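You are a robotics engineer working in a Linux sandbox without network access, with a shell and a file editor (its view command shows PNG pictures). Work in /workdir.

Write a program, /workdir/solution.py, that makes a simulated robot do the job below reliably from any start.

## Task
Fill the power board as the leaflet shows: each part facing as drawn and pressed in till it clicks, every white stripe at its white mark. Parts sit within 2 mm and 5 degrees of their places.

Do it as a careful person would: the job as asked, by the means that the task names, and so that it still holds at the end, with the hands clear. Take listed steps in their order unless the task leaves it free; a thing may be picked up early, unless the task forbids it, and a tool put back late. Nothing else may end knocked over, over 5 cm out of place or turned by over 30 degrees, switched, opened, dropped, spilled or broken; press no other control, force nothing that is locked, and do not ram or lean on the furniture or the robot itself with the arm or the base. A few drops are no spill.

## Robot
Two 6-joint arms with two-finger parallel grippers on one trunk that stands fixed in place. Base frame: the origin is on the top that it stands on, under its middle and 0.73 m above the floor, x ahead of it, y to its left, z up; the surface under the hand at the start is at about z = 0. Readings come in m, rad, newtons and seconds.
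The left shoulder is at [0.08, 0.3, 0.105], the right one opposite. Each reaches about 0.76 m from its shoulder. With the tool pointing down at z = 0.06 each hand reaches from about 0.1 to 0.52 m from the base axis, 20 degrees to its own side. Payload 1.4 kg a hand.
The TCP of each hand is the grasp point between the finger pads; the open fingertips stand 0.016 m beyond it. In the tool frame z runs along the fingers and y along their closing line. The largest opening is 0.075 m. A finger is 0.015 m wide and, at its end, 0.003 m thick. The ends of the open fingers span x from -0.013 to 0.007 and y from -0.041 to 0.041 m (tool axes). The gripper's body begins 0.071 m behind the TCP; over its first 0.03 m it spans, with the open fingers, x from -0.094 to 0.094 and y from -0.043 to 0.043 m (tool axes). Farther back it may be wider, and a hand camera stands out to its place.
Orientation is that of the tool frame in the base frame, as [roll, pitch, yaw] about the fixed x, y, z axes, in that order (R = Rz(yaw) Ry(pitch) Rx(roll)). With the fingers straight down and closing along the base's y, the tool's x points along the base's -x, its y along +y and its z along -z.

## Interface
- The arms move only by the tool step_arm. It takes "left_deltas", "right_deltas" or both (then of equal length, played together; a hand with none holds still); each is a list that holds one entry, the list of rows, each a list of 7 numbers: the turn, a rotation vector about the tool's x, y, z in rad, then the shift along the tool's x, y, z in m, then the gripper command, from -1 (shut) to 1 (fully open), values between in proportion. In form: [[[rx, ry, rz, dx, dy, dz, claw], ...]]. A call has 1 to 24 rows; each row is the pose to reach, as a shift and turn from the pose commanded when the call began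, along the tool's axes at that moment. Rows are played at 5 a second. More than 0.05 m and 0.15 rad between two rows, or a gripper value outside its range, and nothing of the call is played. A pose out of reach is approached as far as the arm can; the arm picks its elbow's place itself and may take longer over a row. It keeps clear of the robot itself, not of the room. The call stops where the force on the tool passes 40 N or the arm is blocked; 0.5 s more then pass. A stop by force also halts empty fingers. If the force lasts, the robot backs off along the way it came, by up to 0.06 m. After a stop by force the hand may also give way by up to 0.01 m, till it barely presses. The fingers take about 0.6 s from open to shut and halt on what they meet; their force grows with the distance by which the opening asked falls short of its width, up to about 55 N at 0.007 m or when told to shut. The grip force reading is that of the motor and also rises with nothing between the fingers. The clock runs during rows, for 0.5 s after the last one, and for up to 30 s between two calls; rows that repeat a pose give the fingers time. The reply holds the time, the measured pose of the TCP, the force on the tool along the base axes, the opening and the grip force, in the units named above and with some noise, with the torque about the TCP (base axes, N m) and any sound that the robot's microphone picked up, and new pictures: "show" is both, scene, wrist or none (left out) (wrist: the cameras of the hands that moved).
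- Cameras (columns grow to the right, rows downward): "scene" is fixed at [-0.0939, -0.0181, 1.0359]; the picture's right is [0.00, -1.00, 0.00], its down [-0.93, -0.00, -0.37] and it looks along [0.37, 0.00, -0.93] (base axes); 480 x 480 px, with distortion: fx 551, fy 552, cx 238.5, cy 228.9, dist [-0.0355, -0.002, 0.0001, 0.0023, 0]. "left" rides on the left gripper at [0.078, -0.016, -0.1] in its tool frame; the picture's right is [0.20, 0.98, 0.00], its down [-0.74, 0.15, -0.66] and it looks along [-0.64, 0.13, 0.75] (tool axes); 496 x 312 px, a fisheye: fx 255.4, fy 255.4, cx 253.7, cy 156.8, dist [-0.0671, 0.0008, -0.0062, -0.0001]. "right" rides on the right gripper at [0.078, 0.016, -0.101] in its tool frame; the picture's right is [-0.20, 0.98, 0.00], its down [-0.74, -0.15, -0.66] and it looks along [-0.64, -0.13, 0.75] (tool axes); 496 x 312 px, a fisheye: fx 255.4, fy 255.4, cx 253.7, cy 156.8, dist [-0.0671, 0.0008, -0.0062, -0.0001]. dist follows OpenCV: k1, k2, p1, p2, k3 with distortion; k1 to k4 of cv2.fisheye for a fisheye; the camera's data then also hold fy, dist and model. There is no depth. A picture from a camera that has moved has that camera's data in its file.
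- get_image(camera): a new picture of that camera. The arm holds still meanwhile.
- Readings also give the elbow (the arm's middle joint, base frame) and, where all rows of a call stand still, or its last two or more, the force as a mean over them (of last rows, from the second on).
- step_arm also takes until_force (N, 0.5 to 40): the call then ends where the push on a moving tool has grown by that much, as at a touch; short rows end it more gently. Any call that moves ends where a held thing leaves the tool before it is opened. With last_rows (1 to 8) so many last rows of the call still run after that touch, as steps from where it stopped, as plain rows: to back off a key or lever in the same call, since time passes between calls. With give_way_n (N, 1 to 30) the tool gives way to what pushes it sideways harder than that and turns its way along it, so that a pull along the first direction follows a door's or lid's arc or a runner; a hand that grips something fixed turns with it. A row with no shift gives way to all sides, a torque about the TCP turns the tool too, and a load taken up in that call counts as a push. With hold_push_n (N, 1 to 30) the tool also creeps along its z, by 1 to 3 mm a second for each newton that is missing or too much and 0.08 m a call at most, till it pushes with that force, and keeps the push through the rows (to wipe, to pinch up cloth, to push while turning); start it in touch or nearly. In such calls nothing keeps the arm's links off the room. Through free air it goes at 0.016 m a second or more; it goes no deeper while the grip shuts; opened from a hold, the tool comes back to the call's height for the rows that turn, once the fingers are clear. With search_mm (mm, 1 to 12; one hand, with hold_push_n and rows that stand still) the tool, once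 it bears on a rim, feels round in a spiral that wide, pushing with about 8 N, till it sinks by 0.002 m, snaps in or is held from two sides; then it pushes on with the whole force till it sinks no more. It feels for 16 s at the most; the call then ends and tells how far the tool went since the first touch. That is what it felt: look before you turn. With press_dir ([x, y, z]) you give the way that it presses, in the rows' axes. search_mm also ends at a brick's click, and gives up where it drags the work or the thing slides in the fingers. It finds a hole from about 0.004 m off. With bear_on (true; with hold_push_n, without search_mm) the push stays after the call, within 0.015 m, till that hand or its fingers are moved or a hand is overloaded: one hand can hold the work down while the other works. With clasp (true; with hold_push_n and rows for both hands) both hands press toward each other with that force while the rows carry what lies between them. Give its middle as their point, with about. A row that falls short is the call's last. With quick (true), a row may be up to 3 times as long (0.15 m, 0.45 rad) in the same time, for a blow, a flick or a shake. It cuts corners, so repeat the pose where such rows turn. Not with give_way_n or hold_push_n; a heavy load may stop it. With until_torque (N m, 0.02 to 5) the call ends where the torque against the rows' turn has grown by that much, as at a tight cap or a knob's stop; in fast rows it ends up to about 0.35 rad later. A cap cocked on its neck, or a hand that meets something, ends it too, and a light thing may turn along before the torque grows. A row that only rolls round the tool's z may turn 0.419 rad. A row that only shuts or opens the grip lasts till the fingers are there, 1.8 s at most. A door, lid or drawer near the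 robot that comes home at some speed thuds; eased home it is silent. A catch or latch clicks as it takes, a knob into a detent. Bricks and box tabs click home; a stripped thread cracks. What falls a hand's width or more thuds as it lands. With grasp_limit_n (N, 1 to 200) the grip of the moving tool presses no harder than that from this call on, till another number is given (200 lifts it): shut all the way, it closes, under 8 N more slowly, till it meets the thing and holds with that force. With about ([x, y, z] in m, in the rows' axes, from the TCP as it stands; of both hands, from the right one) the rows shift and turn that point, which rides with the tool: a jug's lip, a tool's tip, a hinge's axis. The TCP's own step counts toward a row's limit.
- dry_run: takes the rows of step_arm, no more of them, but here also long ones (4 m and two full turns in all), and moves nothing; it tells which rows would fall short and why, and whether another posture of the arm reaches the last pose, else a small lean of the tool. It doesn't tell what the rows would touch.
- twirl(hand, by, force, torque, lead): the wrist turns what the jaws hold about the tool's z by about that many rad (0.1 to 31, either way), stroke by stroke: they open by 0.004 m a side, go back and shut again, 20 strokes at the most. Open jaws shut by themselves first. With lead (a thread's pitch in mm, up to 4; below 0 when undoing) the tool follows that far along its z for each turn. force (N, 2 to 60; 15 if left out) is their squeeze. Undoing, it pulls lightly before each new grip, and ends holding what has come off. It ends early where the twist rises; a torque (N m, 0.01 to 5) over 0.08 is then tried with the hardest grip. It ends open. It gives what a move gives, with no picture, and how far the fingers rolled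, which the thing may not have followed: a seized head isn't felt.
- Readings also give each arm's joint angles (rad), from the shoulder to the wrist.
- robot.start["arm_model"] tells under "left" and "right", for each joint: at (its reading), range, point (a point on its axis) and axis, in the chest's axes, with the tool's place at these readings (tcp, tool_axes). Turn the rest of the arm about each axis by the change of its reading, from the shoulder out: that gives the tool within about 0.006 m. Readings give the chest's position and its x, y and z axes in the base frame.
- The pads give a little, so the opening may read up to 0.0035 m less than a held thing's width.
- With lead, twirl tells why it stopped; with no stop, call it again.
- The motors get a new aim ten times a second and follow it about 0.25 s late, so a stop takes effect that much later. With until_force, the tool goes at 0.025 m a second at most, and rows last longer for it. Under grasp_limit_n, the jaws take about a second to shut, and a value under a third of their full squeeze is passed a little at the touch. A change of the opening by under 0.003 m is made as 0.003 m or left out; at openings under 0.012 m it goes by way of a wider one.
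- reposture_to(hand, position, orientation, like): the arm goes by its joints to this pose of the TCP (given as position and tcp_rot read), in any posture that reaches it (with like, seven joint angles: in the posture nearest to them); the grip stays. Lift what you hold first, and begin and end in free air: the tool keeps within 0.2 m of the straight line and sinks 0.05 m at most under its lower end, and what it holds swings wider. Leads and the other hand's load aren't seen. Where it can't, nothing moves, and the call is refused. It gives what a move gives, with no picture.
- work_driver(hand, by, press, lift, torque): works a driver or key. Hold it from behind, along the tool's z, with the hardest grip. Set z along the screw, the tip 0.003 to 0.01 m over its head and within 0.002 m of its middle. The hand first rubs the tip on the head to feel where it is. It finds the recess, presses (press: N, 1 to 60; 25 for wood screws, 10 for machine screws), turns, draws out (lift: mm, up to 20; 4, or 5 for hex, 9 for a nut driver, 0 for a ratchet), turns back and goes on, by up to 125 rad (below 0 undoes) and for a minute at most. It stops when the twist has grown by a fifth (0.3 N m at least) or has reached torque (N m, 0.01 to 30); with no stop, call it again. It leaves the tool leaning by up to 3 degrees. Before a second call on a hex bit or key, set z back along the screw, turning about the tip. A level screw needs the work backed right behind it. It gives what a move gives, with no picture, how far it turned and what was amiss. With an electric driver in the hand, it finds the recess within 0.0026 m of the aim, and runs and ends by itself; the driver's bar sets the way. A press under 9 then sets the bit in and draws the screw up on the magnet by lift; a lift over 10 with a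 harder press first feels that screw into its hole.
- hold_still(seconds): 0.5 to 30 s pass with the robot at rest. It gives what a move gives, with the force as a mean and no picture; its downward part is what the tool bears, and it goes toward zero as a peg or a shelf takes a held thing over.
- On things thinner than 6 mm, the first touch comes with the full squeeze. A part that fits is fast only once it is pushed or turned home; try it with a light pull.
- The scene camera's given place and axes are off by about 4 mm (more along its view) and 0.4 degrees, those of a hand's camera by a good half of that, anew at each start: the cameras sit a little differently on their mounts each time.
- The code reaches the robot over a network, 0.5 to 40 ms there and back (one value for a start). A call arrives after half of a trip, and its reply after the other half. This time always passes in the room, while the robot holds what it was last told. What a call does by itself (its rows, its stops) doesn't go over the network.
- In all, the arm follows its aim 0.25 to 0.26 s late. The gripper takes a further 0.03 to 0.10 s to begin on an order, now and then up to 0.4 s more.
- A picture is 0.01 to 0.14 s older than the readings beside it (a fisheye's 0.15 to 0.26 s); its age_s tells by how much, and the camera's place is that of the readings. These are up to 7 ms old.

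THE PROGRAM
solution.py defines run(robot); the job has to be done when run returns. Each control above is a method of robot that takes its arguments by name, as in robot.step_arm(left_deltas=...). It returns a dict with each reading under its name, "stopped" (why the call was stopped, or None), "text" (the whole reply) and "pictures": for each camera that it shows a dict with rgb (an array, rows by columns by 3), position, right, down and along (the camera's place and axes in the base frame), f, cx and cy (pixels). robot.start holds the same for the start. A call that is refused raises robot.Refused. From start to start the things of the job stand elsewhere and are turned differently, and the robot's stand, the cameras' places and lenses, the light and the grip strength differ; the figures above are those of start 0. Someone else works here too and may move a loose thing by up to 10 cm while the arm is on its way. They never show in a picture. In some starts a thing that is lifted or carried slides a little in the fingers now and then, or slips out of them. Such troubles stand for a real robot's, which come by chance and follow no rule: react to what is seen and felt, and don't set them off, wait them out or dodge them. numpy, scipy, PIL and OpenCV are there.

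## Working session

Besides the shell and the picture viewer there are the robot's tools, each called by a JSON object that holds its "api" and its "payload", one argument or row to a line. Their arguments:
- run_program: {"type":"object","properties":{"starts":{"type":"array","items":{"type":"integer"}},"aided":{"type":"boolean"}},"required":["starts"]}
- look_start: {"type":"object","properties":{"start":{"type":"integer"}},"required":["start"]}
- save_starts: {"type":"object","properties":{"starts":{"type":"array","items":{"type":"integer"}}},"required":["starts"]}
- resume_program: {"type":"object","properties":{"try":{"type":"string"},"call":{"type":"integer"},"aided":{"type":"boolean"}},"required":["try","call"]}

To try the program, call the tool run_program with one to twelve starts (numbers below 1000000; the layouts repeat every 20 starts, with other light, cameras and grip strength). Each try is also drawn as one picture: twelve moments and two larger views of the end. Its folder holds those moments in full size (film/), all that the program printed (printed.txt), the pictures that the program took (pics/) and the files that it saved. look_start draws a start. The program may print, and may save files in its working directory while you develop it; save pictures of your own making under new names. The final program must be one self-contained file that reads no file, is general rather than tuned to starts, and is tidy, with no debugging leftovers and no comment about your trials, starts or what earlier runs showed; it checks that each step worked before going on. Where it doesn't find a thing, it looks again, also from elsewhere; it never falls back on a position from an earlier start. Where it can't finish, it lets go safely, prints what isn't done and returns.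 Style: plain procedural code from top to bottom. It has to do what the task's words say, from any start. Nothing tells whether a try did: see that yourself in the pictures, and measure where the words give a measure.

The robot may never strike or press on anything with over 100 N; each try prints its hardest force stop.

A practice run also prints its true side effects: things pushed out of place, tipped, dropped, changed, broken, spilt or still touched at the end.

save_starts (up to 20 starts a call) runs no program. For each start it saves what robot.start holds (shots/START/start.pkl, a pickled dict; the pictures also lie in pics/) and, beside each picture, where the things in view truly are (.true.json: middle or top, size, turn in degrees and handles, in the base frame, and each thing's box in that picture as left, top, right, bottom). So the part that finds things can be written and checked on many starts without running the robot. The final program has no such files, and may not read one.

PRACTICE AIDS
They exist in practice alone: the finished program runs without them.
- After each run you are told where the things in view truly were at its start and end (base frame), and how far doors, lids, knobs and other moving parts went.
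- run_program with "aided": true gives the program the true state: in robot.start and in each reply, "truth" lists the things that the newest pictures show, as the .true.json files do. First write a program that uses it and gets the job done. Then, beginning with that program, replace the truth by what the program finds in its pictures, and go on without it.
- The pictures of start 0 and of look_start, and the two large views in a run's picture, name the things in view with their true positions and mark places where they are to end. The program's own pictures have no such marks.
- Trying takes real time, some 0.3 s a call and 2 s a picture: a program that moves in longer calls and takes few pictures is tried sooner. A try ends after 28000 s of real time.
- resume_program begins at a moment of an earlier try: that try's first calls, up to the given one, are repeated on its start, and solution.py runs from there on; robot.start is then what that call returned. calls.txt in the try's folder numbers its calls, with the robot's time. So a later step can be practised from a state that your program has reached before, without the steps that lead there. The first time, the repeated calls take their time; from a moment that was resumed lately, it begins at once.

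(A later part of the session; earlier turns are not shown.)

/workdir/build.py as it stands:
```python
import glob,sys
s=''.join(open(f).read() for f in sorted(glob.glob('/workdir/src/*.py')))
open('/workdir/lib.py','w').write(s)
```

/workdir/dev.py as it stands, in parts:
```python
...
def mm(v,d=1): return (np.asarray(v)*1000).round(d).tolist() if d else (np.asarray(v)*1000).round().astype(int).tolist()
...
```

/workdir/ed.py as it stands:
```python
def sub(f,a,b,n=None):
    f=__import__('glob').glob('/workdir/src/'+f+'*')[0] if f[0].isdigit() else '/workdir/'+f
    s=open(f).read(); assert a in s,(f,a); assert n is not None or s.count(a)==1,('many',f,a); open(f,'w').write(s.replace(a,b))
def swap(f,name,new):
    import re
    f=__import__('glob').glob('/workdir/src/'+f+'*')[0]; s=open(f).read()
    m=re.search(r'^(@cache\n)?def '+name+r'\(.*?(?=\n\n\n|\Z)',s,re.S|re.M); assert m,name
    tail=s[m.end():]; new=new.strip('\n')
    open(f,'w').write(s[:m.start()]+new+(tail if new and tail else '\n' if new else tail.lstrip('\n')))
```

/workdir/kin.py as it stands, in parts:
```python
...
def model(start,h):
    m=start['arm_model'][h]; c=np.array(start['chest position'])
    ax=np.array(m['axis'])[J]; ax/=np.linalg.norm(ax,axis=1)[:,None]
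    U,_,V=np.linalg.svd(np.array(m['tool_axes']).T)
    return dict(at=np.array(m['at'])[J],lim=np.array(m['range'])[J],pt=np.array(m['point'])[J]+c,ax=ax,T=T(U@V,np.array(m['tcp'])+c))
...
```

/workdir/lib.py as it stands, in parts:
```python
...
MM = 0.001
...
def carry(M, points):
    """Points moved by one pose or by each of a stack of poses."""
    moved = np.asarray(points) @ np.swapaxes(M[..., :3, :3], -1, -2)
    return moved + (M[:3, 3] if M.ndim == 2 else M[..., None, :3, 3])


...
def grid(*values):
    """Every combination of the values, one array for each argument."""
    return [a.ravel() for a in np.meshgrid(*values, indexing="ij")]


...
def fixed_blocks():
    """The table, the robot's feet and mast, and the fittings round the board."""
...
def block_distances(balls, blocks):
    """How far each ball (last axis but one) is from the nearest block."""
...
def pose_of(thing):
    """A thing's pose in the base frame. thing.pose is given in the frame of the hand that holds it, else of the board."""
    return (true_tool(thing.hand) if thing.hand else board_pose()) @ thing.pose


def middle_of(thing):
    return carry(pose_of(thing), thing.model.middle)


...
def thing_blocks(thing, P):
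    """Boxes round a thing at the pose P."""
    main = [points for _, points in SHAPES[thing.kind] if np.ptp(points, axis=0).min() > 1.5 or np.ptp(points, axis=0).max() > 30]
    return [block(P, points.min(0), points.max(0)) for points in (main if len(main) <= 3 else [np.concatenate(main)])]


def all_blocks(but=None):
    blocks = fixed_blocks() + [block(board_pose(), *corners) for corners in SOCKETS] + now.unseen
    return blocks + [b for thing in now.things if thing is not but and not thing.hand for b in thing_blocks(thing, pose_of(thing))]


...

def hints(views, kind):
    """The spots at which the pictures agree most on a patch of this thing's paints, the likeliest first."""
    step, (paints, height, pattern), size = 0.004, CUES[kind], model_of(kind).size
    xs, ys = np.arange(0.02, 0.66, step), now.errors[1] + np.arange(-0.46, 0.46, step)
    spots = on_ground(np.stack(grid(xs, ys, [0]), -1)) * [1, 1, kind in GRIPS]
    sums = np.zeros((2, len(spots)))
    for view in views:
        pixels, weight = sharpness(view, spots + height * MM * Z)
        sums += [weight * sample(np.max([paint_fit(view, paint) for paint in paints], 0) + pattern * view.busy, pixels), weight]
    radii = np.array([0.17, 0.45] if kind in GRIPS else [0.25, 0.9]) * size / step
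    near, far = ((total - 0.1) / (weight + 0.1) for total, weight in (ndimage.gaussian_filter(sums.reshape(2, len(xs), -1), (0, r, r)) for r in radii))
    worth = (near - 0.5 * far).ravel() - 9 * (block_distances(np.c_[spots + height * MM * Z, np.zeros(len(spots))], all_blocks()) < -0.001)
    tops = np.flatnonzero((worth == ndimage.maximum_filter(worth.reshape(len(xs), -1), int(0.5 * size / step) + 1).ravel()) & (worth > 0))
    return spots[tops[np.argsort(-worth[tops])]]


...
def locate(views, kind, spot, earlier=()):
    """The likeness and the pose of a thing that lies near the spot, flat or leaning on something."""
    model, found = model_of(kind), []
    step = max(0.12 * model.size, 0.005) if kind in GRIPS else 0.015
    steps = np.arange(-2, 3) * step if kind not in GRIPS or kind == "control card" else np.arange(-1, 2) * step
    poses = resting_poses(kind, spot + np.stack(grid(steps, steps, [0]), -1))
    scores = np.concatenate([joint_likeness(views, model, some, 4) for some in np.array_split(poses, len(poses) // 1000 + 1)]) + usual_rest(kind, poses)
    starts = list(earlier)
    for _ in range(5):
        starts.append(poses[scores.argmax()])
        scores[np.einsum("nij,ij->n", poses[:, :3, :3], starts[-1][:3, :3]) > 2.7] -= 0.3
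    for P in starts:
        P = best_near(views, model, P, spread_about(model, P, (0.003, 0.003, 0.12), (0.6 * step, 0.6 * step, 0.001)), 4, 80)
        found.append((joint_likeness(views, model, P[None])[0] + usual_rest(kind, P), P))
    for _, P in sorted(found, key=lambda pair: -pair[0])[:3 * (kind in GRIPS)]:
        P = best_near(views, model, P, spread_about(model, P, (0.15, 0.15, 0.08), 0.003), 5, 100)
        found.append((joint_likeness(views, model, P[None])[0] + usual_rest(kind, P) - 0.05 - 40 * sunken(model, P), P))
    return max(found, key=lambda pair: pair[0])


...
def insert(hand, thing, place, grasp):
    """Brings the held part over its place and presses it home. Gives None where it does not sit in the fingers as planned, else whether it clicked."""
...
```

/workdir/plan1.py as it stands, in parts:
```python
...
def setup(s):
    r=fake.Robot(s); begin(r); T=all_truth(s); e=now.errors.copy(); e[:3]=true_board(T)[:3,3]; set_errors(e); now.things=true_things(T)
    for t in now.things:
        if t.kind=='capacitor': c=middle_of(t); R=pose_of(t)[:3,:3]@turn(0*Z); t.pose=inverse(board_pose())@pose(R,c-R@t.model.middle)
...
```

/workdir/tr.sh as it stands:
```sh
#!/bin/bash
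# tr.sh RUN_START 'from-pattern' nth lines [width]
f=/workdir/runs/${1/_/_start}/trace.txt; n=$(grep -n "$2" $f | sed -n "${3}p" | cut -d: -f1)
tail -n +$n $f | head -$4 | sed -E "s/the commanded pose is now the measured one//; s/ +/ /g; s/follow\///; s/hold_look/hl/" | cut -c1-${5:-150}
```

```bash
cd /workdir; cat src/60_handling.py
```

```text
# ---------------------------------------------------------------- handling

def parked(hand):
    return joints_for(hand, pose(turn(0.3 * SIDE[hand] * Z) @ turn(-0.3 * Y) @ np.diag([-1, 1, -1]), [0.3, 0.42 * SIDE[hand], 0.17]))


def park(hand):
    return abs(true_joints(hand) - parked(hand)).max() < 0.06 or travel(hand, parked(hand), rest=1)


def reach(hand, G):
    """Brings the hand to the pose G, and the other arm out of its way."""
    goal, other = joints_for(hand, G), OTHER[hand]
    if not within_limits(goal, 0):
        return False
    if ball_distance(body_balls(hand, goal), body_balls(other, true_joints(other))) < 0.07:
        park(other)
    return travel(hand, goal) or (park(other) and travel(hand, goal)) or (park(hand) and travel(hand, goal))


def pose_over(hand, G, way):
    """A pose some centimetres from G along the way, leant if need be, from which the arm can travel freely."""
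    outward = unit((G[:3, 3] - shoulder(hand)) * [1, 1, 0])
    height, lean = grid(np.arange(0.02, 0.1, 0.01), np.array([0, 0.1, 0.2, 0.3, -0.15]))
    poses = pose(Rotation.from_rotvec(lean[:, None] * np.cross(outward, Z)).as_matrix() @ G[:3, :3], G[:3, 3] + height[:, None] * way)
    q = joints_for(hand, poses)
    worth = np.minimum(clearance(hand, q, all_blocks()), 0.022) - 0.02 * abs(lean) - 0.1 * abs(height - 0.05)
    return poses[np.where(within_limits(q, 0.03), worth, -1).argmax()]


def back_away(hand, way, distance=0.015):
    """Draws the hand straight back a little, and then on into free air."""
    G = true_tool(hand)
    glide(hand, shift(distance * way) @ G, 0.006, 0)
    glide(hand, pose_over(hand, G, way), rest=0)


def steering(view):
    """What takes a pose as a hand's picture has it into the pose to command."""
    return true_tool(view.hand) @ inverse(tool_in(view, view.hand))


def hold(hand, thing, T):
    thing.hand, thing.pose, now.held[hand], now.gripped[hand] = hand, inverse(T), thing, width_of(hand)


def let_go(hand, wider):
    thing, now.held[hand] = now.held[hand], None
    if thing.hand == hand:
        thing.hand, thing.pose, thing.clearness = None, inverse(board_pose()) @ pose_of(thing), None
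    grip(hand, min(now.gripped[hand] + 0.002 + wider, WIDEST))


def close_on(hand, grasp, opening):
    """Shuts the fingers, and opens them again unless they have come to the width of the grasp."""
    if -0.005 < grip(hand, 0) - grasp.width < 0.002:
        return True
    grip(hand, opening)
    return False


def differs(thing, A, B, distance, angle):
    """Whether two poses of a thing lie farther apart than this."""
    return np.linalg.norm(carry(A, thing.model.middle) - carry(B, thing.model.middle)) > distance or np.linalg.norm(gap(A, B)[:3]) > angle


def pick(hand, thing, grasp):
    """Takes the thing up. Gives None where it does not lie as planned, else whether the grasp worked."""
    planned = pose_of(thing)
    park(OTHER[hand])
    grip(hand, grasp.opening)
    if not reach(hand, pose_over(hand, planned @ grasp.approach, unit(Z - grasp.G[:3, 2]))):
        return False
    for back in (0.025, 0.004):
        view = look(hand)
        check_things(view, thing)
        if thing.clearness is None or differs(thing, planned, pose_of(thing), 0.006, 0.15):
            if back < 0.01:
                back_away(hand, -grasp.G[:3, 2])
            return None
        G = steering(view) @ pose_of(thing) @ grasp.approach
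        glide(hand, G @ shift(-back * Z))
        settle(hand, G @ shift(-back * Z), 0.0015)
    glide(hand, G, free=False)
    if not close_on(hand, grasp, grasp.opening):
        back_away(hand, -G[:3, 2])
        return False
    hold(hand, thing, grasp.T)
    back_away(hand, Z)
    hold_look(hand, 1.3)
    return True


def hand_over(giver, thing, way):
    """Passes the thing to the other hand. Gives None where it does not sit as planned, else whether the new grasp worked."""
    taker, planned, opening = OTHER[giver], thing.pose, min(way.take.width + 0.014, WIDEST)
    grip(taker, opening)
    if not (reach(giver, way.P @ inverse(thing.pose)) and travel(taker, joints_for(taker, pose_of(thing) @ way.take.T @ shift(-0.045 * Z)))):
        return False
    hold_look(giver)
    for back in (0.022, 0):
        view = look(taker)
        score, P = refit([view], thing, spread_about(thing.model, pose_of(thing), 0.03, 0.003), True)
        if differs(thing, planned, thing.pose, 0.005, 0.14) or score < 0.1:
            glide(taker, true_tool(taker) @ shift(-0.025 * Z), rest=0)
            return None if score >= 0.1 else False
        G = steering(view) @ P @ way.take.T @ shift(-back * Z)
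        glide(taker, G)
        settle(taker, G, 0.0012)
    if not close_on(taker, way.take, opening):
        glide(taker, true_tool(taker) @ shift(-0.045 * Z), rest=0)
        hold_look(giver, 1.3)
        return False
    hold(taker, thing, way.take.T)
    let_go(giver, 0.009)
    glide(giver, true_tool(giver) @ shift(-0.05 * Z), rest=0)
    glide(taker, true_tool(taker) @ shift(-0.03 * Z))
    hold_look(taker)
    return True


def drag(hand, thing, G, way):
    """Sets the shut fingertips on the part at the pose G and draws it along the way."""
    planned = middle_of(thing)
    park(OTHER[hand])
    grip(hand, 0)
    if reach(hand, pose_over(hand, G, Z)):
        view = look(hand)
        check_things(view, thing)
        G = steering(view) @ shift(middle_of(thing) - planned) @ G
        glide(hand, shift(0.005 * Z) @ G)
        settle(hand, shift(0.005 * Z) @ G, 0.0015)
        J = jacobian(hand, true_joints(hand), shift(G[:3, 3] + 0.016 * G[:3, 2]))[3:]
        sunk, stroke = (shift(J / STIFFNESS @ J.T @ force + travelled - 0.002 * Z) @ G for force, travelled in ((-4 * Z, 0), (2 * unit(way) - 4 * Z, way)))
        path = joints_for(hand, np.r_[[sunk], line(sunk, stroke)])
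        if np.isfinite(path).all():
            follow(hand, path, 0.004, 0.07, 2, free=False)
            thing.pose = inverse(board_pose()) @ shift((true_tool(hand) - G)[:3, 3] * [1, 1, 0]) @ pose_of(thing)
        back_away(hand, Z)
    grip(hand, 0.03)


def put_down(hand):
    """Lays the held thing on the freest piece of bench that the hand can reach."""
    thing, blocks = now.held[hand], all_blocks()
    x, y, lean, roll = grid(np.arange(0.16, 0.45, 0.03), SIDE[hand] * np.arange(0, 0.36, 0.03), np.array([-0.4, 0, 0.4]), np.arange(-2, 3) * 0.7)
    R = turns(2, np.arctan2(y - shoulder(hand)[1], x - shoulder(hand)[0]) + roll) @ turns(1, lean) @ np.diag([-1, 1, -1])
    low = np.r_[carry(thing.pose, thing.model.corners), hand_balls(hand, width_of(hand))[:, :3] + 0.002 * Z]
    G = pose(R, np.stack([x, y, 0.001 - (R[:, 2] @ low.T).min(1)], -1))
    G = G[reachable(hand, G, 0.03, 0.1)]
    room = np.minimum(clearance(hand, joints_for(hand, G), blocks[1:]), 0.04) - 0.5 * carry(G @ thing.pose, thing.model.middle[None])[:, 0, 2]
    for k in np.argsort(-room)[:4]:
        if reach(hand, pose_over(hand, G[k], Z)):
            glide(hand, G[k], 0.008, free=False)
            break
    let_go(hand, 0.014)
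    back_away(hand, Z)


# ---------------------------------------------------------------- pressing parts home

def seat_of(kind):
    """The height over its place at which a part stands when it misses, its play along x and y, and its pins' reach."""
    reach = {"control card": 27, "rectifier": 19}.get(kind, 16)
    return np.array([*{"fuse": (7, 2.5, 1), "control card": (7.4, 0.9, 1)}.get(kind, (4.7, 1.1, 1.1)), reach]) * MM


def back_off(hand, G, point):
    """A small change of every joint that lifts the point by 4 mm and otherwise only turns the tool about it."""
    twists = now.chance.normal(size=(1500, 3)) * 0.023
    steps = np.linalg.solve(jacobian(hand, joints_for(hand, G), shift(point)), np.c_[twists, np.tile(0.004 * Z, (len(twists), 1))].T).T
    stirred = np.minimum(abs(steps) / [0.011, 0.018, 0.018, 0.018, 0.018, 0.018], 1).min(1)
    return steps[(stirred - 6 * np.linalg.norm(twists, axis=1) - (steps[:, 1] > 0) - 1.0 * ~within_limits(joints_for(hand, G) + steps, 0.015)).argmax()]


def peck(hand, G, point, step):
    """Sets the tool down lightly at the pose G. Each joint comes in from the same side every time, so friction errs alike."""
    q, way = joints_for(hand, G), -np.sign(step)
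    ahead, back = (leads(hand, q, sign * way) + sign * way * BACKLASH for sign in (1, -1))
    up = np.eye(6)[1] * -0.003 / np.hypot(*(point - shoulder(hand))[:2])
    hover = q - joint_errors(hand, q) + up + ahead
    rows = [hover - ahead + step + back] * 2 + [*np.linspace(hover + step, hover, 4), hover, hover, *[hover - k * up for k in (1, 2, 3.2, 3.2)]]
    now.strained[hand] = True
    return play({hand: np.clip(rows, LIMITS[:, 0] + 0.003, LIMITS[:, 1] - 0.003)})


def sight_errors(thing, view):
    """Draws of how far (x, y, z, heading) a held part may truly be from where its hand's camera sees it."""
    ray = unit(carry(pose_in(view, thing), thing.model.middle) - view.camera[:3, 3])
    across = 0.00035 if view.marks >= 6 else 0.0007
    draws = now.chance.normal(size=(2000, 4)) * [across, across, across, 0.025 if thing.kind == "capacitor" else 0.008]
    draws[:, :3] += (0.0004 if view.paired else 0.001) * now.chance.normal(size=(2000, 1)) * ray
    return draws * np.where(np.arange(2000) % 5 == 0, 2.5, 1)[:, None]


def best_aim(kind, errors, misses):
    """Where to set the part down next (x, y, z, heading), given where it has come to stand without entering."""
    touch, play_x, play_y, arm = seat_of(kind)

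    def astray(v):
        return np.hypot(v[..., 0] / play_x, v[..., 1] / play_y) + abs(v[..., 3]) * arm / play_x

    weights = np.ones(len(errors))
    for miss in misses:
        weights *= 1 - 0.8 / (1 + astray(miss + errors) ** 8)
    if misses and kind != "fuse":
        weights *= np.exp(-0.5 * ((np.median([miss[2] for miss in misses]) + errors[:, 2] - touch) / 0.0003) ** 2) + 0.01
    weights /= weights.sum()
    aims = -np.r_[[weights @ errors], errors[now.chance.choice(len(errors), 100, p=weights)]]
    return aims[(np.exp(-0.5 * (astray(aims[:, None] + errors) / 1.2) ** 2) @ weights).argmax()]


def offset_from(place, view):
    """How far (x, y, z, heading) a hand's picture has the held part from its place."""
    return gap(place_pose(place), pose_in(view, now.held[view.hand]))[[3, 4, 5, 2]]


def press(hand, point, stands=lambda: False, twist=0):
    """Pushes ever harder at the point till the part clicks, unless it proves under a mild push to stand on its pins.
    A twist turns it to and fro meanwhile. Tells whether it clicked."""
    clicks, height = now.clicks, true_tool(hand)[2, 3]
    for force, turned in [(7, 0), (12, 0), (17, 0), (22, 0)] + [(22, k * twist) for k in (1, -2, 1) if twist] + [(26, 0), (30, 0), (34, 0)]:
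        if push(hand, point, force, turned) or now.clicks > clicks or height - true_tool(hand)[2, 3] > 0.018 or (force == 12 and stands()):
            break
    push(hand, point, 0)
    return now.clicks > clicks


def press_on_top(hand, thing):
    """Lets go of the fuse on its clips and pushes it home with the shut fingertips. Tells whether it clicked."""
    let_go(hand, 0.006)
    glide(hand, shift(0.016 * Z) @ true_tool(hand), 0.006, 0)
    grip(hand, 0)
    view = look(hand)
    score, P = refit([view], thing, spread_about(thing.model, pose_of(thing), 0.03, 0.002))
    R, top = true_tool(hand)[:3, :3], carry(steering(view) @ P, thing.model.middle) + 0.005 * Z
    G = pose(R, top - R @ (PAD + 0.008 * Z))
    if score < 0.2:
        return False
    glide(hand, shift(0.004 * Z) @ G)
    settle(hand, shift(0.004 * Z) @ G, 0.0015)
    glide(hand, shift(-0.002 * Z) @ G, 0.004, free=False)
    return press(hand, top)


def seek_and_press(hand, thing, place, view):
    """Sets the held part down on its place, again and again, till it enters and can be pressed home.
    Gives None where it has slid too far in the fingers, else whether it clicked."""
    (touch, play_x, play_y, _), watched, planned, clicks = seat_of(thing.kind), view.paired, thing.pose, now.clicks
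    steer, errors, misses, bias = steering(view), sight_errors(thing, view), [], np.zeros(4)
    step = back_off(hand, true_tool(hand), pose_of(thing)[:3, 3])
    for tries in range(1, 9):
        aim = best_aim(thing.kind, errors, misses)
        P = steer @ place_pose(place) @ pose(turn((aim - bias)[3] * Z), (aim - bias)[:3] + (THROAT if thing.kind == "fuse" else touch) * Z)
        if not within_limits(joints_for(hand, P @ inverse(thing.pose)), 0) or peck(hand, P @ inverse(thing.pose), P[:3, 3], step):
            break
        view = hold_look(hand, 0.5, watched)
        landed = offset_from(place, view)
        if now.clicks > clicks or view.score < 0.1:
            break
        if differs(thing, planned, thing.pose, 0.006, 0.2):
            return None
        if thing.kind == "fuse":
            if abs(landed[0]) < play_x and abs(landed[1]) < play_y and landed[2] < touch + 0.001:
                return press_on_top(hand, thing)
        elif np.hypot(*(landed - aim)[:2]) < 0.003:
            standing = max(landed[2] - 0.0009, touch - 0.0022)
            if press(hand, pose_of(thing)[:3, 3], lambda: offset_from(place, hold_look(hand, 0.5, watched))[2] > standing, 0.07 * (thing.kind == "capacitor")):
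                break
        misses.append(landed)
        bias += np.clip(landed - aim, [-0.003, -0.003, 0, -0.05], [0.003, 0.003, 0, 0.05]) * max(0.9 / tries, 0.35)
        glide(hand, shift(max(touch + aim[2] + 0.005 - landed[2], 0.003) * Z) @ true_tool(hand), 0.004, 0)
        if not now.sure[hand]:
            glide(hand, shift(0.01 * Z) @ true_tool(hand), 0.004, 0)
            set_aim(hand)
    return now.clicks > clicks


def insert(hand, thing, place, grasp):
    """Brings the held part over its place and presses it home. Gives None where it does not sit in the fingers as planned, else whether it clicked."""
    thing.pose = thing.pose @ inverse(grasp.same)
    planned, over = thing.pose, shift((seat_of(thing.kind)[0] + 0.008) * Z) @ place_pose(place)
    if not reach(hand, pose_over(hand, over @ inverse(thing.pose), Z)):
        return False
    view = hold_look(hand)
    if differs(thing, planned, thing.pose, 0.004, 0.15):
        return None
    glide(hand, steering(view) @ over @ inverse(thing.pose))
    watched = watch(OTHER[hand], thing)
    if not watched:
        park(OTHER[hand])
    view = hold_look(hand, 1, watched)
    clicked = None if differs(thing, planned, thing.pose, 0.006, 0.2) else seek_and_press(hand, thing, place, view)
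    if clicked:
        if thing.hand:
            let_go(hand, 0.007)
        thing.place, thing.pose = place, inverse(board_pose()) @ place_pose(place)
    back_away(hand, Z)
    return clicked
```

```bash
cd /workdir; cat fuses.py two.sh; cat /tmp/dr.py; cat /tmp/why.py | head -40; cat offl.py | head -60
```

```text
# two.sh fuses.py : rank and score of true and false fuses in logged surveys
from offl import *
import sys
out=[]
for run in RUNS[int(sys.argv[1])::2]:
    views,truth=survey(run); views=[v for v in views if 'sweep' in v.tag or v.hand=='scene'][-13:]
    now.things=[new_thing(t.kind,t.P) for t in truth if t.kind!='fuse']; F=[t for t in truth if t.kind=='fuse']
    for v in views: v.depth=depth_image(v,v.balls,fixed_blocks()[1:]+blocks_in(v))
    rows=[]
    for rank,spot in enumerate(hints(views,'fuse')[:12]):
        seen=best_views(views,'fuse',spot); s,P=locate(seen,'fuse',spot); c=carry(P,model_of('fuse').middle)
        d=min([np.linalg.norm(c-t.c) for t in F]+[9]); rows.append(dict(run=run,rank=rank,score=s,P=P,true=d<.012,rel=carry(inverse(board_pose()),c),n=len(seen),
            crops=[__import__('fv').crop(v.raw|dict(camera=v.camera),dict(kind='fuse',P=P),120,dots=False) for v in seen[:2]]))
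    tr=[f"{joint_likeness(best_views(views,'fuse',t.c*[1,1,0]),model_of('fuse'),t.P[None])[0]:.2f}" for t in F]
    print(run,len(F),tr,'T',*[f"{r['rank']}:{r['score']:.2f}" for r in rows if r['true']],'F',*[f"{r['rank']}:{r['score']:.2f}{mm(r['rel'][:2],0)}".replace(' ','') for r in rows if not r['true'] and r['score']>.45],flush=True); out+=rows
pickle.dump(out,open(f'/tmp/fu_{sys.argv[1]}.pkl','wb'))
#!/bin/bash
for i in 0 1; do OMP_NUM_THREADS=1 OPENBLAS_NUM_THREADS=1 PYTHONPATH=.:$PYTHONPATH python $1 $i $2 > /tmp/o$i 2>&1 & done; wait; cat /tmp/o0 /tmp/o1
from plan1 import *
from why import CASES
for s,p in CASES:
    setup(s); thing=min(now.things,key=lambda t:np.linalg.norm(middle_of(t)-np.array(p)*MM)); t=time.process_time(); c=best_drag(thing); t=time.process_time()-t
    if not c: print(s,thing.kind,None,len(drag_ways(thing))); continue
    h,G,w=c; thing.pose=inverse(board_pose())@shift(w)@pose_of(thing); place=[k for k,_ in PLACES].index(thing.kind)
    print(s,thing.kind,h,mm(G[:3,3],0),G[:3,2].round(2),mm(w,0),f'cpu{t:.1f}',[(w:=way_on(h,thing,place,pickings(h,thing,pose_of(thing)))) and round(w.cost) for h in HANDS])
from plan1 import *
CASES=((1,(476,-147,5)),(2,(222,181,5)),(9,(253,-53,8)),(12,(150,-311,8)),(15,(154,318,18)),(16,(138,-349,5)),(18,(161,376,18)),(18,(512,182,17)))
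if __name__=='__main__':
  for s,p in CASES:
    setup(s); thing=min(now.things,key=lambda t:np.linalg.norm(middle_of(t)-np.array(p)*MM)); P=pose_of(thing)
    for hand in HANDS:
        grasps,blocks=grasps_of(thing.kind),all_blocks(but=thing); G=P@grasps.T
        o=pick_from(grasps,(G[:,2,2]<-np.cos(1.3))&(abs(G[:,2,1])<.5)); k,lean=grid(np.arange(len(o.T)),np.radians([0,-6,6,-12,12,-18,18])); o=pick_from(o,k)
        o.G=P@o.T@shift(PAD)@pose(turns(0,lean))@shift(-PAD); n0=len(o.G); o=pick_from(o,within_limits(joints_for(hand,o.G),.03))
        if not len(o.G): print(s,thing.kind,hand,'no ik'); continue
        q=joints_for(hand,o.G); arm,tool=arm_balls(hand,q),move_balls(o.G,rough_balls(hand,.05))
        a=block_distances(arm[:,2:],blocks).min(1); sr=self_room(hand,arm,tool); g=block_distances(gripper_balls(hand,o.G,o.width+.008),blocks[1:]).min(1); t=block_distances(gripper_balls(hand,o.G,o.width+.008)[:,2*len(FINGER_BALLS):],blocks[:1]).min(1)
        tilt=np.arccos(-o.G[:,2,2]); w=np.minimum.reduce([a-.012,sr-.004,g,t]); i=w.argmax(); ok=reachable(hand,o.G,.03)
        print(s,thing.kind,hand,n0,len(q),ok.sum(),'best',mm([a[i],sr[i],g[i],t[i]],0),f'tilt{tilt[i]:.2f} w{o.width[i]*1000:.0f}',ok[i],'n ok',(w>0).sum(),(w>-.003).sum(),'min tilt',tilt[w>0].min(initial=9).round(2))
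# offline helpers: rebuild logged views
from dev import *
def stream(path):
    with open(path,'rb') as f:
        while f.peek(1):
            try: yield pickle.load(f)
            except EOFError: return
def revive(d,but=None):
    v=Record(hand=d['hand'],lens=d['lens'],marks=d['marks'],rgb=d['rgb'].astype(np.float32),camera=d['camera'],balls=d['balls'],truth=d['truth'],board=d['board'],things=d['things'],tag=d['tag'])
    v.grey=v.rgb[...,:2].mean(-1); prepare(v); return v
def occlude(v,P,model):
    c=carry(P,model.middle)
    blocks=[b for k,Q,h,p in v.things if np.linalg.norm(carry(Q,model_of(k).middle)-c)>.012 for b in thing_blocks(Record(kind=k),Q)]
    v.depth=depth_image(v,v.balls,blocks)
def true_flip(v,kind,P):
    """index of the flip of P that agrees with the truth, or None"""
    m=model_of(kind); c=carry(P,m.middle); T=[t for t in v.truth if KIND.get(t['name'])==kind]
    if not T: return None
    t=min(T,key=lambda t:np.linalg.norm(t['centre']-c))
    if np.linalg.norm(t['centre']-c)>.015: return None
    Q=P@flips_of(kind)
    yaw=np.degrees(np.arctan2(-Q[:,1,1],-Q[:,0,1])); tilt=np.degrees(np.arccos(Q[:,2,2].clip(-1,1)))
    e=abs((yaw-t['yaw']+180)%360-180)*np.hypot(Q[:,0,1],Q[:,1,1])+abs(tilt-t['tilt'])*2
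    if t['centre'][2]<.024 and abs(t['tilt']-90)<3: e=e+30*(Q[:,2,0]<0)
    o=np.argsort(e)
    return o[0] if e[o[0]]<25 and e[o[1]]-e[o[0]]>20 else None
def survey(run):
    """views of a logged survey, and the true things"""
    V=[]
    for vd in stream(f"runs/{run.replace('_','_start')}/views.pkl"):
        if not any(w in vd['tag'] for w in('find_board','learn_arm','run','sweep','search')): break
        V.append(vd)
    set_errors(V[-1]['errors']); now.things=[]; now.chance=np.random.default_rng(0); now.unseen=[]; now.lost=[]
    T={}
    for vd in V:
        for t in vd['truth']: T[t['name'],tuple(np.round(t['centre'],2))]=t
    B=true_board(list(T.values())); truth=[]
    for t in T.values():
        if t['name'] in KIND and all(np.linalg.norm(np.subtract(t['centre'],o['centre']))>.01 for o in truth): truth.append(t)
    truth=[Record(kind=KIND[t['name']],t=t,P=board_pose()@inverse(B)@true_pose(t),c=carry(board_pose()@inverse(B),np.array(t['centre']))) for t in truth]
    views=[]
    for vd in V[1:]:
        v=revive(vd); v.camera=board_pose()@inverse(vd['board'])@vd['camera']; v.raw=vd; views.append(v)
    return views,truth
RUNS='017_0 017_4 017_5 017_6 017_7 017_10 018_21 018_22 018_23 018_28 018_29 018_31 018_32 018_33 018_35 018_36 018_38 018_39 019_0 019_21 019_26 019_27 019_4 019_48 019_5 019_50 020_1 020_2 020_3 020_9 020_12 020_15 020_16 020_18'.split()
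```

```bash
cd /workdir; cat plan1.py | head -30; cat > /tmp/fb.py <<'E'
from plan1 import *
for s in range(20):
    setup(s); fb=fixed_blocks()[1:]
    d=[(t.kind[:4],int(1000*block_distances(np.r_[middle_of(t),0][None],fb)[0])) for t in now.things if t.kind in GRIPS]
    print(s,[x for x in d if x[1]<30])
E
PYTHONPATH=.:$PYTHONPATH python /tmp/fb.py
```

```text
from dev import *
import fake,sys,json,glob
def all_truth(s):
    seen={}
    for f in glob.glob(f'shots/{s}/pics/*.true.json'):
        for t in json.load(open(f))['things']: seen[(t['name'],tuple(t['centre']))]=t
    return list(seen.values())
def setup(s):
    r=fake.Robot(s); begin(r); T=all_truth(s); e=now.errors.copy(); e[:3]=true_board(T)[:3,3]; set_errors(e); now.things=true_things(T)
    for t in now.things:
        if t.kind=='capacitor': c=middle_of(t); R=pose_of(t)[:3,:3]@turn(0*Z); t.pose=inverse(board_pose())@pose(R,c-R@t.model.middle)
if __name__=='__main__':
  for s in map(int,sys.argv[1:]):
    setup(s); out=[]; t0=time.process_time()
    for place,(kind,_) in enumerate(PLACES):
        ths=[t for t in now.things if t.kind==kind and t.place is None]
        if not ths: out.append(kind[:3]+'?'); continue
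        ways=[(w.cost,h,i,w) for i,th in enumerate(ths) for h in HANDS if (w:=way_on(h,th,place,pickings(h,th,pose_of(th))))]
        if ways:
            c,h,i,w=min(ways); th=ths[i]; out.append(f"{kind[:3]}:{h[0]}{'d' if w.take is None else '' if hasattr(w.take,'same') else '2'}{c:.0f}")
        else: th=ths[0]; out.append(f"{kind[:3]}:NONE{[len(pickings(h,th,pose_of(th)).T) for h in HANDS]}{(middle_of(th)*1000).round().astype(int).tolist()}".replace(' ',''))
        th.place=place; th.pose=inverse(board_pose())@place_pose(place)
    print(s,(board_pose()[:2,3]*100).round(),*out,'cpu %.0f'%(time.process_time()-t0),flush=True)
0 []
1 [('rela', 28)]
2 [('fuse', 9), ('cont', 25)]
3 [('chok', 24), ('fuse', 14)]
4 [('rela', 16)]
5 [('capa', 29), ('fuse', 15)]
6 [('capa', 27), ('fuse', 28)]
7 []
8 [('rela', 27), ('fuse', 24)]
9 [('capa', 24), ('capa', 28), ('chok', 18)]
10 []
11 [('capa', 23), ('chok', 26), ('cont', 17)]
12 []
13 []
14 [('capa', 26), ('fuse', 25)]
15 [('capa', 20)]
16 [('chok', 26), ('fuse', 23), ('cont', 21)]
17 [('rela', 28)]
18 [('capa', 20)]
19 [('term', 26), ('fuse', 16)]
```

```bash
cd /workdir; cat > /tmp/e1.py <<'E'
from ed import *
sub('47','''    worth = (near - 0.5 * far).ravel() - 9 * (block_distances(np.c_[spots + height * MM * Z, np.zeros(len(spots))], all_blocks()) < -0.001)
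    tops = np.flatnonzero((worth == ndimage.maximum_filter(worth.reshape(len(xs), -1), int(0.5 * size / step) + 1).ravel()) & (worth > 0))
    return''','''    worth = (near - 0.5 * far).ravel() - 9 * (block_distances(np.c_[spots + height * MM * Z, np.zeros(len(spots))], all_blocks()) < -0.001)
    tops = np.flatnonzero((worth == ndimage.maximum_filter(worth.reshape(len(xs), -1), int(0.5 * size / step) + 1).ravel()) & (worth > 0))
    tops = tops[hemmed_in(spots[tops] + height * MM * Z) < 1] if len(tops) else tops
    return''')
sub('47','''def hints(views, kind):''','''def hemmed_in(points):
    """From 0 to 1, how hard the points lie against a fixture, whose edges can look like a part."""
    return np.clip((0.007 - block_distances(np.insert(points + 0.003 * Z, 3, 0, -1), fixed_blocks()[1:])) / 0.004, 0, 1)


def hints(views, kind):''')
sub('47','''    return max(found, key=lambda pair: pair[0])''','''    return max(((score - 0.3 * hemmed_in(carry(P, model.middle[None]))[0], P) for score, P in found), key=lambda pair: pair[0])''')
E
PYTHONPATH=. python /tmp/e1.py; python build.py; ./two.sh fuses.py
```

```text
017_0 2 ['0.66', '0.60'] T 0:0.69 1:0.70 F
017_5 2 ['0.51', '0.62'] T 0:0.75 1:0.78 F
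017_7 2 ['0.68', '0.66'] T 0:0.78 2:0.71 F 7:0.47[11,305] 9:0.52[67,300]
018_21 2 ['0.82', '0.75'] T 0:0.75 2:0.83 F
018_23 2 ['0.60', '0.62'] T 0:0.67 1:0.64 F
018_29 2 ['0.71', '0.67'] T 0:0.67 1:0.73 F
018_32 2 ['0.75', '0.71'] T 0:0.83 1:0.79 F
018_35 2 ['0.55', '0.73'] T 1:0.89 4:0.59 F
018_38 2 ['0.76', '0.70'] T 0:0.71 1:0.80 F 9:0.54[-182,117]
019_0 2 ['0.65', '0.59'] T 0:0.64 2:0.65 F 4:0.49[154,-321]
019_26 2 ['0.61', '0.57'] T 0:0.57 1:0.64 F
019_4 2 ['0.91', '0.97'] T 0:0.93 1:1.00 F
019_5 2 ['0.61', '0.54'] T 0:0.81 3:0.62 F
020_1 2 ['0.46', '0.72'] T 0:0.78 1:0.54 F
020_3 2 ['0.84', '0.56'] T 0:0.88 2:0.57 F
020_12 2 ['0.54', '0.71'] T 3:0.76 4:0.60 F
020_16 2 ['0.60', '0.68'] T 0:0.62 1:0.71 F 6:0.53[-188,-82]
017_4 2 ['0.67', '0.65'] T 0:0.77 2:0.71 F
017_6 2 ['0.83', '0.46'] T 0:0.51 2:0.84 F
017_10 2 ['0.64', '0.78'] T 0:0.65 1:0.80 F
018_22 2 ['0.85', '0.84'] T 0:0.85 1:0.86 F
018_28 2 ['0.71', '0.44'] T 0:0.46 1:0.76 F
018_31 2 ['0.62', '0.51'] T 0:0.69 1:0.67 F 6:0.48[169,206]
018_33 2 ['0.69', '0.64'] T 0:0.71 1:0.72 F
018_36 2 ['0.67', '0.65'] T 0:0.70 1:0.65 F
018_39 2 ['0.65', '0.61'] T 0:0.77 1:0.65 F
019_21 2 ['0.82', '0.73'] T 0:0.84 1:0.76 F
019_27 2 ['0.67', '0.55'] T 0:0.63 1:0.70 F
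019_48 2 ['0.86', '0.36'] T 0:0.86 1:0.53 F
019_50 2 ['0.76', '0.77'] T 0:0.83 1:0.79 F
020_2 2 ['0.66', '0.43'] T 0:0.72 5:0.50 F
020_9 2 ['0.56', '0.40'] T 0:0.45 3:0.61 F 9:0.51[-141,284]
020_15 2 ['0.58', '0.63'] T 0:0.82 1:0.56 F 11:0.56[-19,326]
020_18 2 ['0.63', '0.64'] T 0:0.67 2:0.68 F
```

```bash
cd /workdir; for s in 1 2 3 9 12 15 16 18; do echo "== $s"; cat runs/020_start$s/printed.txt | cut -c1-700; done; cat dry2.py | head -50; cat /tmp/df.py
```

```text
== 1
True S12+14(tra781/109)(fus381/12) [-0.1, -0.4, -0.0] 111.8
0 fus E0.9 E0.6(386/23) Pr top 12N Ir1 90s 
1 fus lose-fus E0.0(439/35) S4+1(fus293/56) lose-fus E0.0(293/56) S4+0-fus S12+1 E0.7 Pr Hr! Hr! Hr! Dr? E0.9 Pr top 12N Ir1 316s 
7 con E1.1 Pr? E1.3 Pr? E1.2 Pr? E1.0 Pr! E1.2 Pr Hr Hl 12N Ir1 177s 
t701 cpu95 mem441
== 2
True S12+14(tra542/44)(fus337/77) [0.7, -1.4, 0.0] 107.8
0 fus E1.1 lose-fus E0.0(337/77) S4+1(fus313/48) E0.5(317/61) Pr top 12N Ir1 118s 
1 fus E0.5(328/84) E0.6(333/89) Gl? lose-fus E0.0(338/89) S4+0-fus S12+1(fus235/90) lose-fus E0.0(235/90) S4+1(fus263/83) lose-fus E0.0(263/83) S4+0-fus S12+1 E1.0 Gl? lose-fus E0.0(53/11) S4+1(fus79/15) lose-fus E0.0(79/15) S4+1(fus224/4) lose-fus E0.0(224/4) S4+1(fus361/76) lose-fus E0.0(361/76) 395s FAILED
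8 rec S4+1(fus352/81) E0.8 Pr Hr 17N Il1 102s 
t728 cpu102 mem435
== 3
True S12+14 [2.1, -1.9, 0.0] 114.4
0 fus E1.1 E0.9 Pl top 17N Il1 86s 
1 fus Gr? lose-fus E0.0(61/5) S4+1 E0.9 Gr? lose-fus E0.0(54/1) S4+1(fus219/43) lose-fus E0.0(219/43) S4+1(fus454/47) lose-fus E0.0 S4+1(fus26/75) lose-fus E0.0(26/75) S4+1(fus423/54) lose-fus E0.0(423/54) S4+1(fus304/7) E0.5(310/88) lose-fus E0.0(310/88) S4+1(fus95/44) lose-fus E0.0(95/44) S4+1(fus281/57) E0.5(291/7) 340s FAILED
2 rel E1.1 E1.0 Pl Hl 17N Ir1 97s 
3 rel Pl Hl 12N Ir1 74s 
t716 cpu98 mem405
== 9
True S12+14(fus282/72) [-1.2, 4.2, 0.0] 109.3
5 cho E1.1(7/86) Pr! E1.1 Gr? E1.1 Pl Hl Hr Hl 17N Ir1 224s 
4 ter E1.2 Pr Hr 17N Il2 97s 
6 tra E1.1 Pr Hr 17N Il1 99s 
t536 cpu71 mem427
== 12
True S12+14(fus287/69) [-2.1, -0.3, 0.0] 100.4
0 fus E1.0 lose-fus E0.0(287/69) S4+1 E0.9 Pr top 12N Ir1 125s 
1 fus Pr top 12N Ir1 49s 
4 ter E1.0(1/11) Pr! E0.8(6/175) Gr? E1.0(3/11) Gr? lose-ter E0.0(52/13) S4+1 E1.0(4/13) Pr Hr Hl 17N Ir1 232s 
t511 cpu75 mem425
== 15
True S12+14 [-1.3, 2.5, 0.1] 112.2
9 cap E1.3(6/0) E1.1 E1.1 Pr? Pr? Pr? Pr? Pl? Pl Hl? Dl? E0.9 Pr Hr 17N Il2 278s 
10 cap Pl? Pl Hl 17N Ir1 96s 
11 cap Pr! E1.4 Pl! E1.3 Pl? Pl! E1.1 Gl? E1.3 Pl! E1.2 Pl! E1.3 Pr? Pl! E1.2 Gl? E1.2 Pl Hl 329s FAILED
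t832 cpu203 mem430
== 16
True S12+14(fus593/8) [1.0, -0.1, 0.0] 117.0
0 fus E0.7 E1.0 E0.6(598/35) Gr? lose-fus E0.0(39/0) S4+1 E0.8 Pr? lose-fus E0.0(63/81) S4+1 E0.9 Pr top 12N Ir1 211s 
1 fus lose-fus E0.0(454/19) S4+1(fus364/36) lose-fus E0.0(364/36) S4+1(fus137/88) E0.5(130/3) lose-fus E0.0(130/3) S4+1(fus319/10) lose-fus E0.0(319/10) S4+1(fus414/8) lose-fus E0.0(414/8) S4+0-fus S12+1 E0.8 Pr top 12N Ir1 326s 
6 tra E0.8 Pr Hr 17N Il1 82s 
t741 cpu104 mem426
== 18
True S12+14(fus278/40) [0.3, -0.4, -0.1] 106.2
9 cap E1.5(5/0) E1.3 E1.3 Pl Hl Hr 17N Il1 155s 
10 cap Pl? Pl Hl Hr Hl? 17N Il1 134s 
11 cap Gl? E0.8(7/5) Pl? E1.3 Gl? E1.0 Gl? E1.1 Pl Hl Hr 22N Il3 254s 
t656 cpu139 mem451
from dev import *
import re,fake,collections
begin(fake.Robot(0)); now.base={h:np.eye(4) for h in HANDS}
B=[];OK=[];why=collections.Counter()
for s in (4,7):
    for h,Q,qo,w,t in loads(f'runs/021_start{s}/dry.pkl'):
        m=re.search(r'short: row ([\d, ]+)\(row (\d+): ([^;]*);(?: short by ([\d.]+) m and ([\d.]+) rad)?',t)
        if not m: why[t[:30]]+=1; OK+=[(h,q,qo,w) for q in Q[5:]] if 'every' in t else []; continue
        k=int(m[2])-1; why[m[3],k>6]+=1
        if k>6: OK+=[(h,q,qo,w) for q in Q[5:k]]
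        if k>6 and 'meet' in m[3]: B.append((h,Q[k],qo,w,m[3][-8:],float(m[4] or 0),float(m[5] or 0)))
if __name__=='__main__':
  print(why)
  F=fixed_blocks(); rows=[]
  for h,q,qo,w,k,d,a in B:
    G=tool_pose(h,q); hb=move_balls(G,hand_balls(h,w)); nf=2*len(FINGER_BALLS); arm=arm_balls(h,q); groups=dict(fing=hb[:nf],body=hb[nf:nf+15],cam=hb[nf+15:],wrist=arm[9:]); o=OTHER[h]; io=(0,2)[h=='left']
    D={}
    for n,b in groups.items():
        for m,bl in dict(plate=F[3+io:4+io],post=F[4+io:5+io],oplate=F[5-io:6-io],opost=F[6-io:7-io],mast=F[1:3]).items(): D[n,m]=block_distances(b,bl)[...].min()
        D[n,'upper']=ball_distance(b,arm[:4]); D[n,'oarm']=ball_distance(b,arm_balls(o,qo))
    best=min(D,key=D.get); rows.append((best,k,D[best],d,a))
  G=collections.defaultdict(list)
  for b,k,D,d,a in rows: G[b,k].append(D*1000)
  for k in sorted(G): print(k,len(G[k]),np.percentile(G[k],[0,10,50,90,100]).round())
  print(np.percentile([r[3] for r in rows],[10,50,90]),np.percentile([r[4] for r in rows],[10,50,90]))
from dry2 import *
from scipy.optimize import least_squares
def prep(S):
    G=[];U=[];W=[];A=[]
    for h,q,qo,w,*_ in S:
        L=links('left',q); G.append(L[-1]); U.append(L[1]); W.append(w); A.append(L[0])
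    return np.array(G),np.array(U),np.array(W),np.array(A)
own=lambda S:[b for b in S if tool_pose('left',b[1])[1,3]>.1]
Bd=prep(own(B)); rng=np.random.default_rng(0); OK=own(OK); Od=prep([OK[i] for i in rng.choice(len(OK),1500,False)])
def boxd(p,c,half):
    o=abs(p-c)-half; return np.linalg.norm(np.maximum(o,0),axis=-1)+np.minimum(o.max(-1),0)
hb=np.array([rough_balls('left',w)*1000 for w in Bd[2]]),np.array([rough_balls('left',w)*1000 for w in Od[2]])
# groups: fingers 0-13, body 14-25, wrist 26-28, stalk 29-33, camera 34
grp=np.array([0,1,2,3,4,5,6]*2+[7]*3+[8]*3+[9]*3+[10]*3+[11,11,12]+[13]*5+[14])
p0=np.r_[np.zeros(15), 40,100,22,  .95,.02, 67, 0,36,36,140,5,  0,30,35,5]
def dist(p,D,H,parts=False):
    G,U,W,A=D; P=H[...,:3]@G[:,:3,:3].transpose(0,2,1)+G[:,None,:3,3]*1000; r=H[...,3]+p[grp]
    hx,hy,top,sy,sx,t2,cx,ax,ay,at,ar,ux,uhx,uhy,ur=p[15:]
    L=P-[60,300,0]; x,y,z=abs(L[...,0]),abs(L[...,1]),L[...,2]
    o=np.stack([np.maximum(x-hx,((x-hx)*np.cos(sx)+(z-top)*np.sin(sx))),np.maximum.reduce([y-hy,(y-hy)*np.cos(sy)+(z-top)*np.sin(sy),z-t2])],-1); roof=np.linalg.norm(np.maximum(o,0),axis=-1)+np.minimum(o.max(-1),0)
    loc=lambda F:(P-F[:,None,:3,3]*1000)@F[:,:3,:3]
    d=np.stack([roof,boxd(loc(A),[cx,0,(at+60)/2-105],np.array([ax,ay,(at-60)/2])-ar)-ar,boxd(loc(U),[ux,0,132],np.array([uhx,uhy,160])-ur)-ur],-1)-r[...,None]
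    return d if parts else d.min((1,2))
sc=np.ones(len(p0)); sc[18:20]=40
def res(p): return np.r_[dist(p,Bd,hb[0])+2,np.minimum(dist(p,Od,hb[1])-1,0),(p-p0)*.1*sc]
s=least_squares(res,p0,loss='soft_l1',f_scale=2,max_nfev=40,x_scale=1/sc); p=s.x
print(p[:15].round(),p[15:].round(2)); d=dist(p,Bd,hb[0]); print('boundary',np.percentile(d,[0,1,10,50,90,97,99,100]).round(1),'ok',np.percentile(dist(p,Od,hb[1]),[0,1,5]).round(1))
D=dist(p,Bd,hb[0],True); k=D.min(1).argmin(1); print([(i,(k==i).sum(),np.percentile(d[k==i],[5,50,95]).round()) for i in range(5) if (k==i).any()])
print(np.bincount(grp[D.min(2).argmin(1)]))
```

```bash
cd /workdir; cat > /tmp/top.py <<'E'
from plan1 import *
import sys
CASES=((1,(476,-147,5)),(2,(222,181,5)),(3,(276,-35,5)),(9,(253,-53,8)),(12,(150,-311,8)),(15,(154,318,18)),(16,(138,-349,5)),(18,(161,376,18)),(18,(512,182,17)))
if __name__=='__main__':
  ims=[]
  for s,p in CASES:
    setup(s); thing=min(now.things,key=lambda t:np.linalg.norm(middle_of(t)-np.array(p)*MM)); c=middle_of(thing)
    xs=np.linspace(.11,-.11,220); im=np.full((220,220,3),230,np.uint8); x,y=grid(xs,xs)
    for z,col in ((.003,170),(.011,140),(.02,100),(.04,60),(.08,20)):
        d=block_distances(np.c_[c[0]+x,c[1]+y,np.full(len(x),z),np.zeros(len(x))],all_blocks(but=thing)).reshape(220,220); im[d<0]=col
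    for z in (.003,.011,.02):
        d=block_distances(np.c_[c[0]+x,c[1]+y,np.full(len(x),z),np.zeros(len(x))],thing_blocks(thing,pose_of(thing))).reshape(220,220); im[d<0]=(0,0,255)
    im=cv2.resize(im,(330,330),interpolation=0); cv2.putText(im,f"{s} {thing.kind[:5]} {mm(c,0)}",(3,14),0,.45,(0,120,0),1); ims.append(cv2.copyMakeBorder(im,2,2,2,2,0))
  cv2.imwrite('v/a.png',np.vstack([np.hstack(ims[i:i+3]) for i in (0,3,6)]))
E
PYTHONPATH=.:$PYTHONPATH python /tmp/top.py
```

```text
(no output)
```

View /workdir/v/a.png

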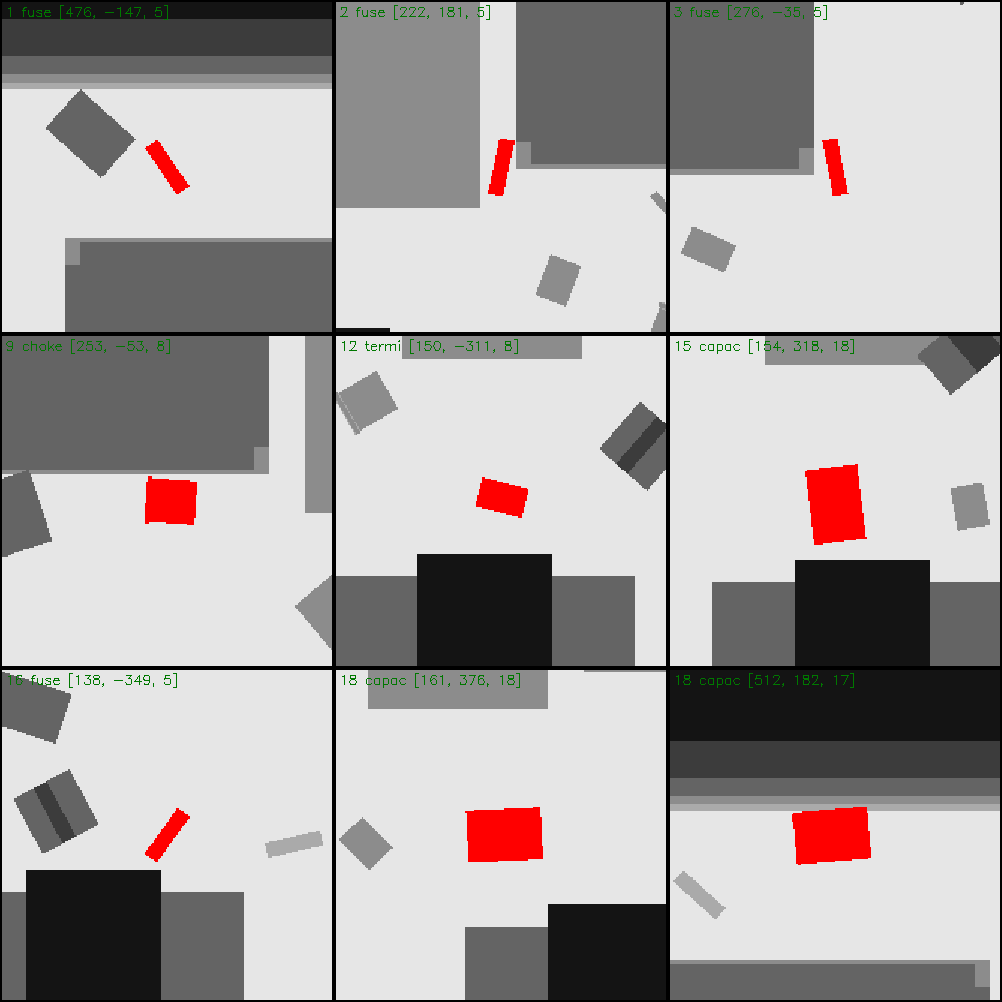

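```bash
cd /workdir; PYTHONPATH=.:$PYTHONPATH python /tmp/df.py; ./tr.sh 020_15 '^PICK' 9 16 230
```

```text
[18.  3. 12.  8. 16. 11. 15. 20.  5.  0. 20. 16.  0. 13. 19.] [ 26.76  85.62  46.     1.97  -0.92  38.8    5.64  42.45  35.72 140.48  40.98  -4.9   25.1   10.08   5.8 ]
boundary [-14.3 -10.5  -7.   -1.7   2.9   4.9   8.5  80.5] ok [-10.3  -3.5   0.5]
[(0, np.int64(233), array([-9., -1.,  5.])), (1, np.int64(430), array([-8., -2.,  3.])), (2, np.int64(285), array([-8., -2.,  5.]))]
[127   1  70  15 125   8  30  42   0   0 208  21   0   5 296]
PICK left capacitor 407.9
 411.4 grip/pick l p[254.0,240.9,109.2] e[-4,-10,-20,13,13,-7] f[-0.2,-0.3,-2.2] w48.8
 413.2 travel l p[249.3,231.5,80.3] e[5,9,10,-6,10,11] f[1.0,0.9,1.6] w48.8
 view#65 left m42 pick/take_up
 fit#34 capac s1.17 t[0.1,-0.2,0.4] d[0.0,-0.1,-0.0] [-4.45,-7.0] true[-1,0,1]y-140t103
 416.7 glide l p[249.2,230.9,56.1] e[-10,12,11,-8,-15,-12] f[-0.1,-0.1,1.9] w48.8
 settle [0.2,0.1,-0.1][-0.8,-0.0,0.3] -> [0.2,0.1,-0.1][-0.8,-0.0,0.3]
 view#66 left m34 pick/take_up
 fit#35 capac s1.16 t[-0.6,0.3,-0.5] d[-0.4,-0.1,0.6] [-5.38,-7.0] true[-1,0,1]y-140t103
 420.7 glide l p[249.0,230.8,36.1] e[6,14,9,-10,15,11] f[-0.7,1.5,1.5] w48.8
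 settle [-0.2,-0.1,0.0][-1.0,-0.1,0.6] -> [-0.2,-0.1,0.0][-1.0,-0.1,0.6]
 422.4 glide l p[249.7,230.6,31.5] e[6,14,8,-6,17,10] f[-1.1,2.0,1.4] w48.8
 423.8 grip/close_on l p[249.2,231.0,30.9] e[4,10,8,-8,12,6] f[0.6,0.4,4.6] w33.8
 425.3 glide l p[249.0,231.2,45.0] e[3,-19,-16,13,8,5] f[0.2,0.7,-1.9] w33.8
 426.8 glide l p[249.2,230.4,79.9] e[-6,-19,-19,16,-10,5] f[-0.4,-0.6,-3.2] w33.8
 view#67 left m47 hl/pick
```

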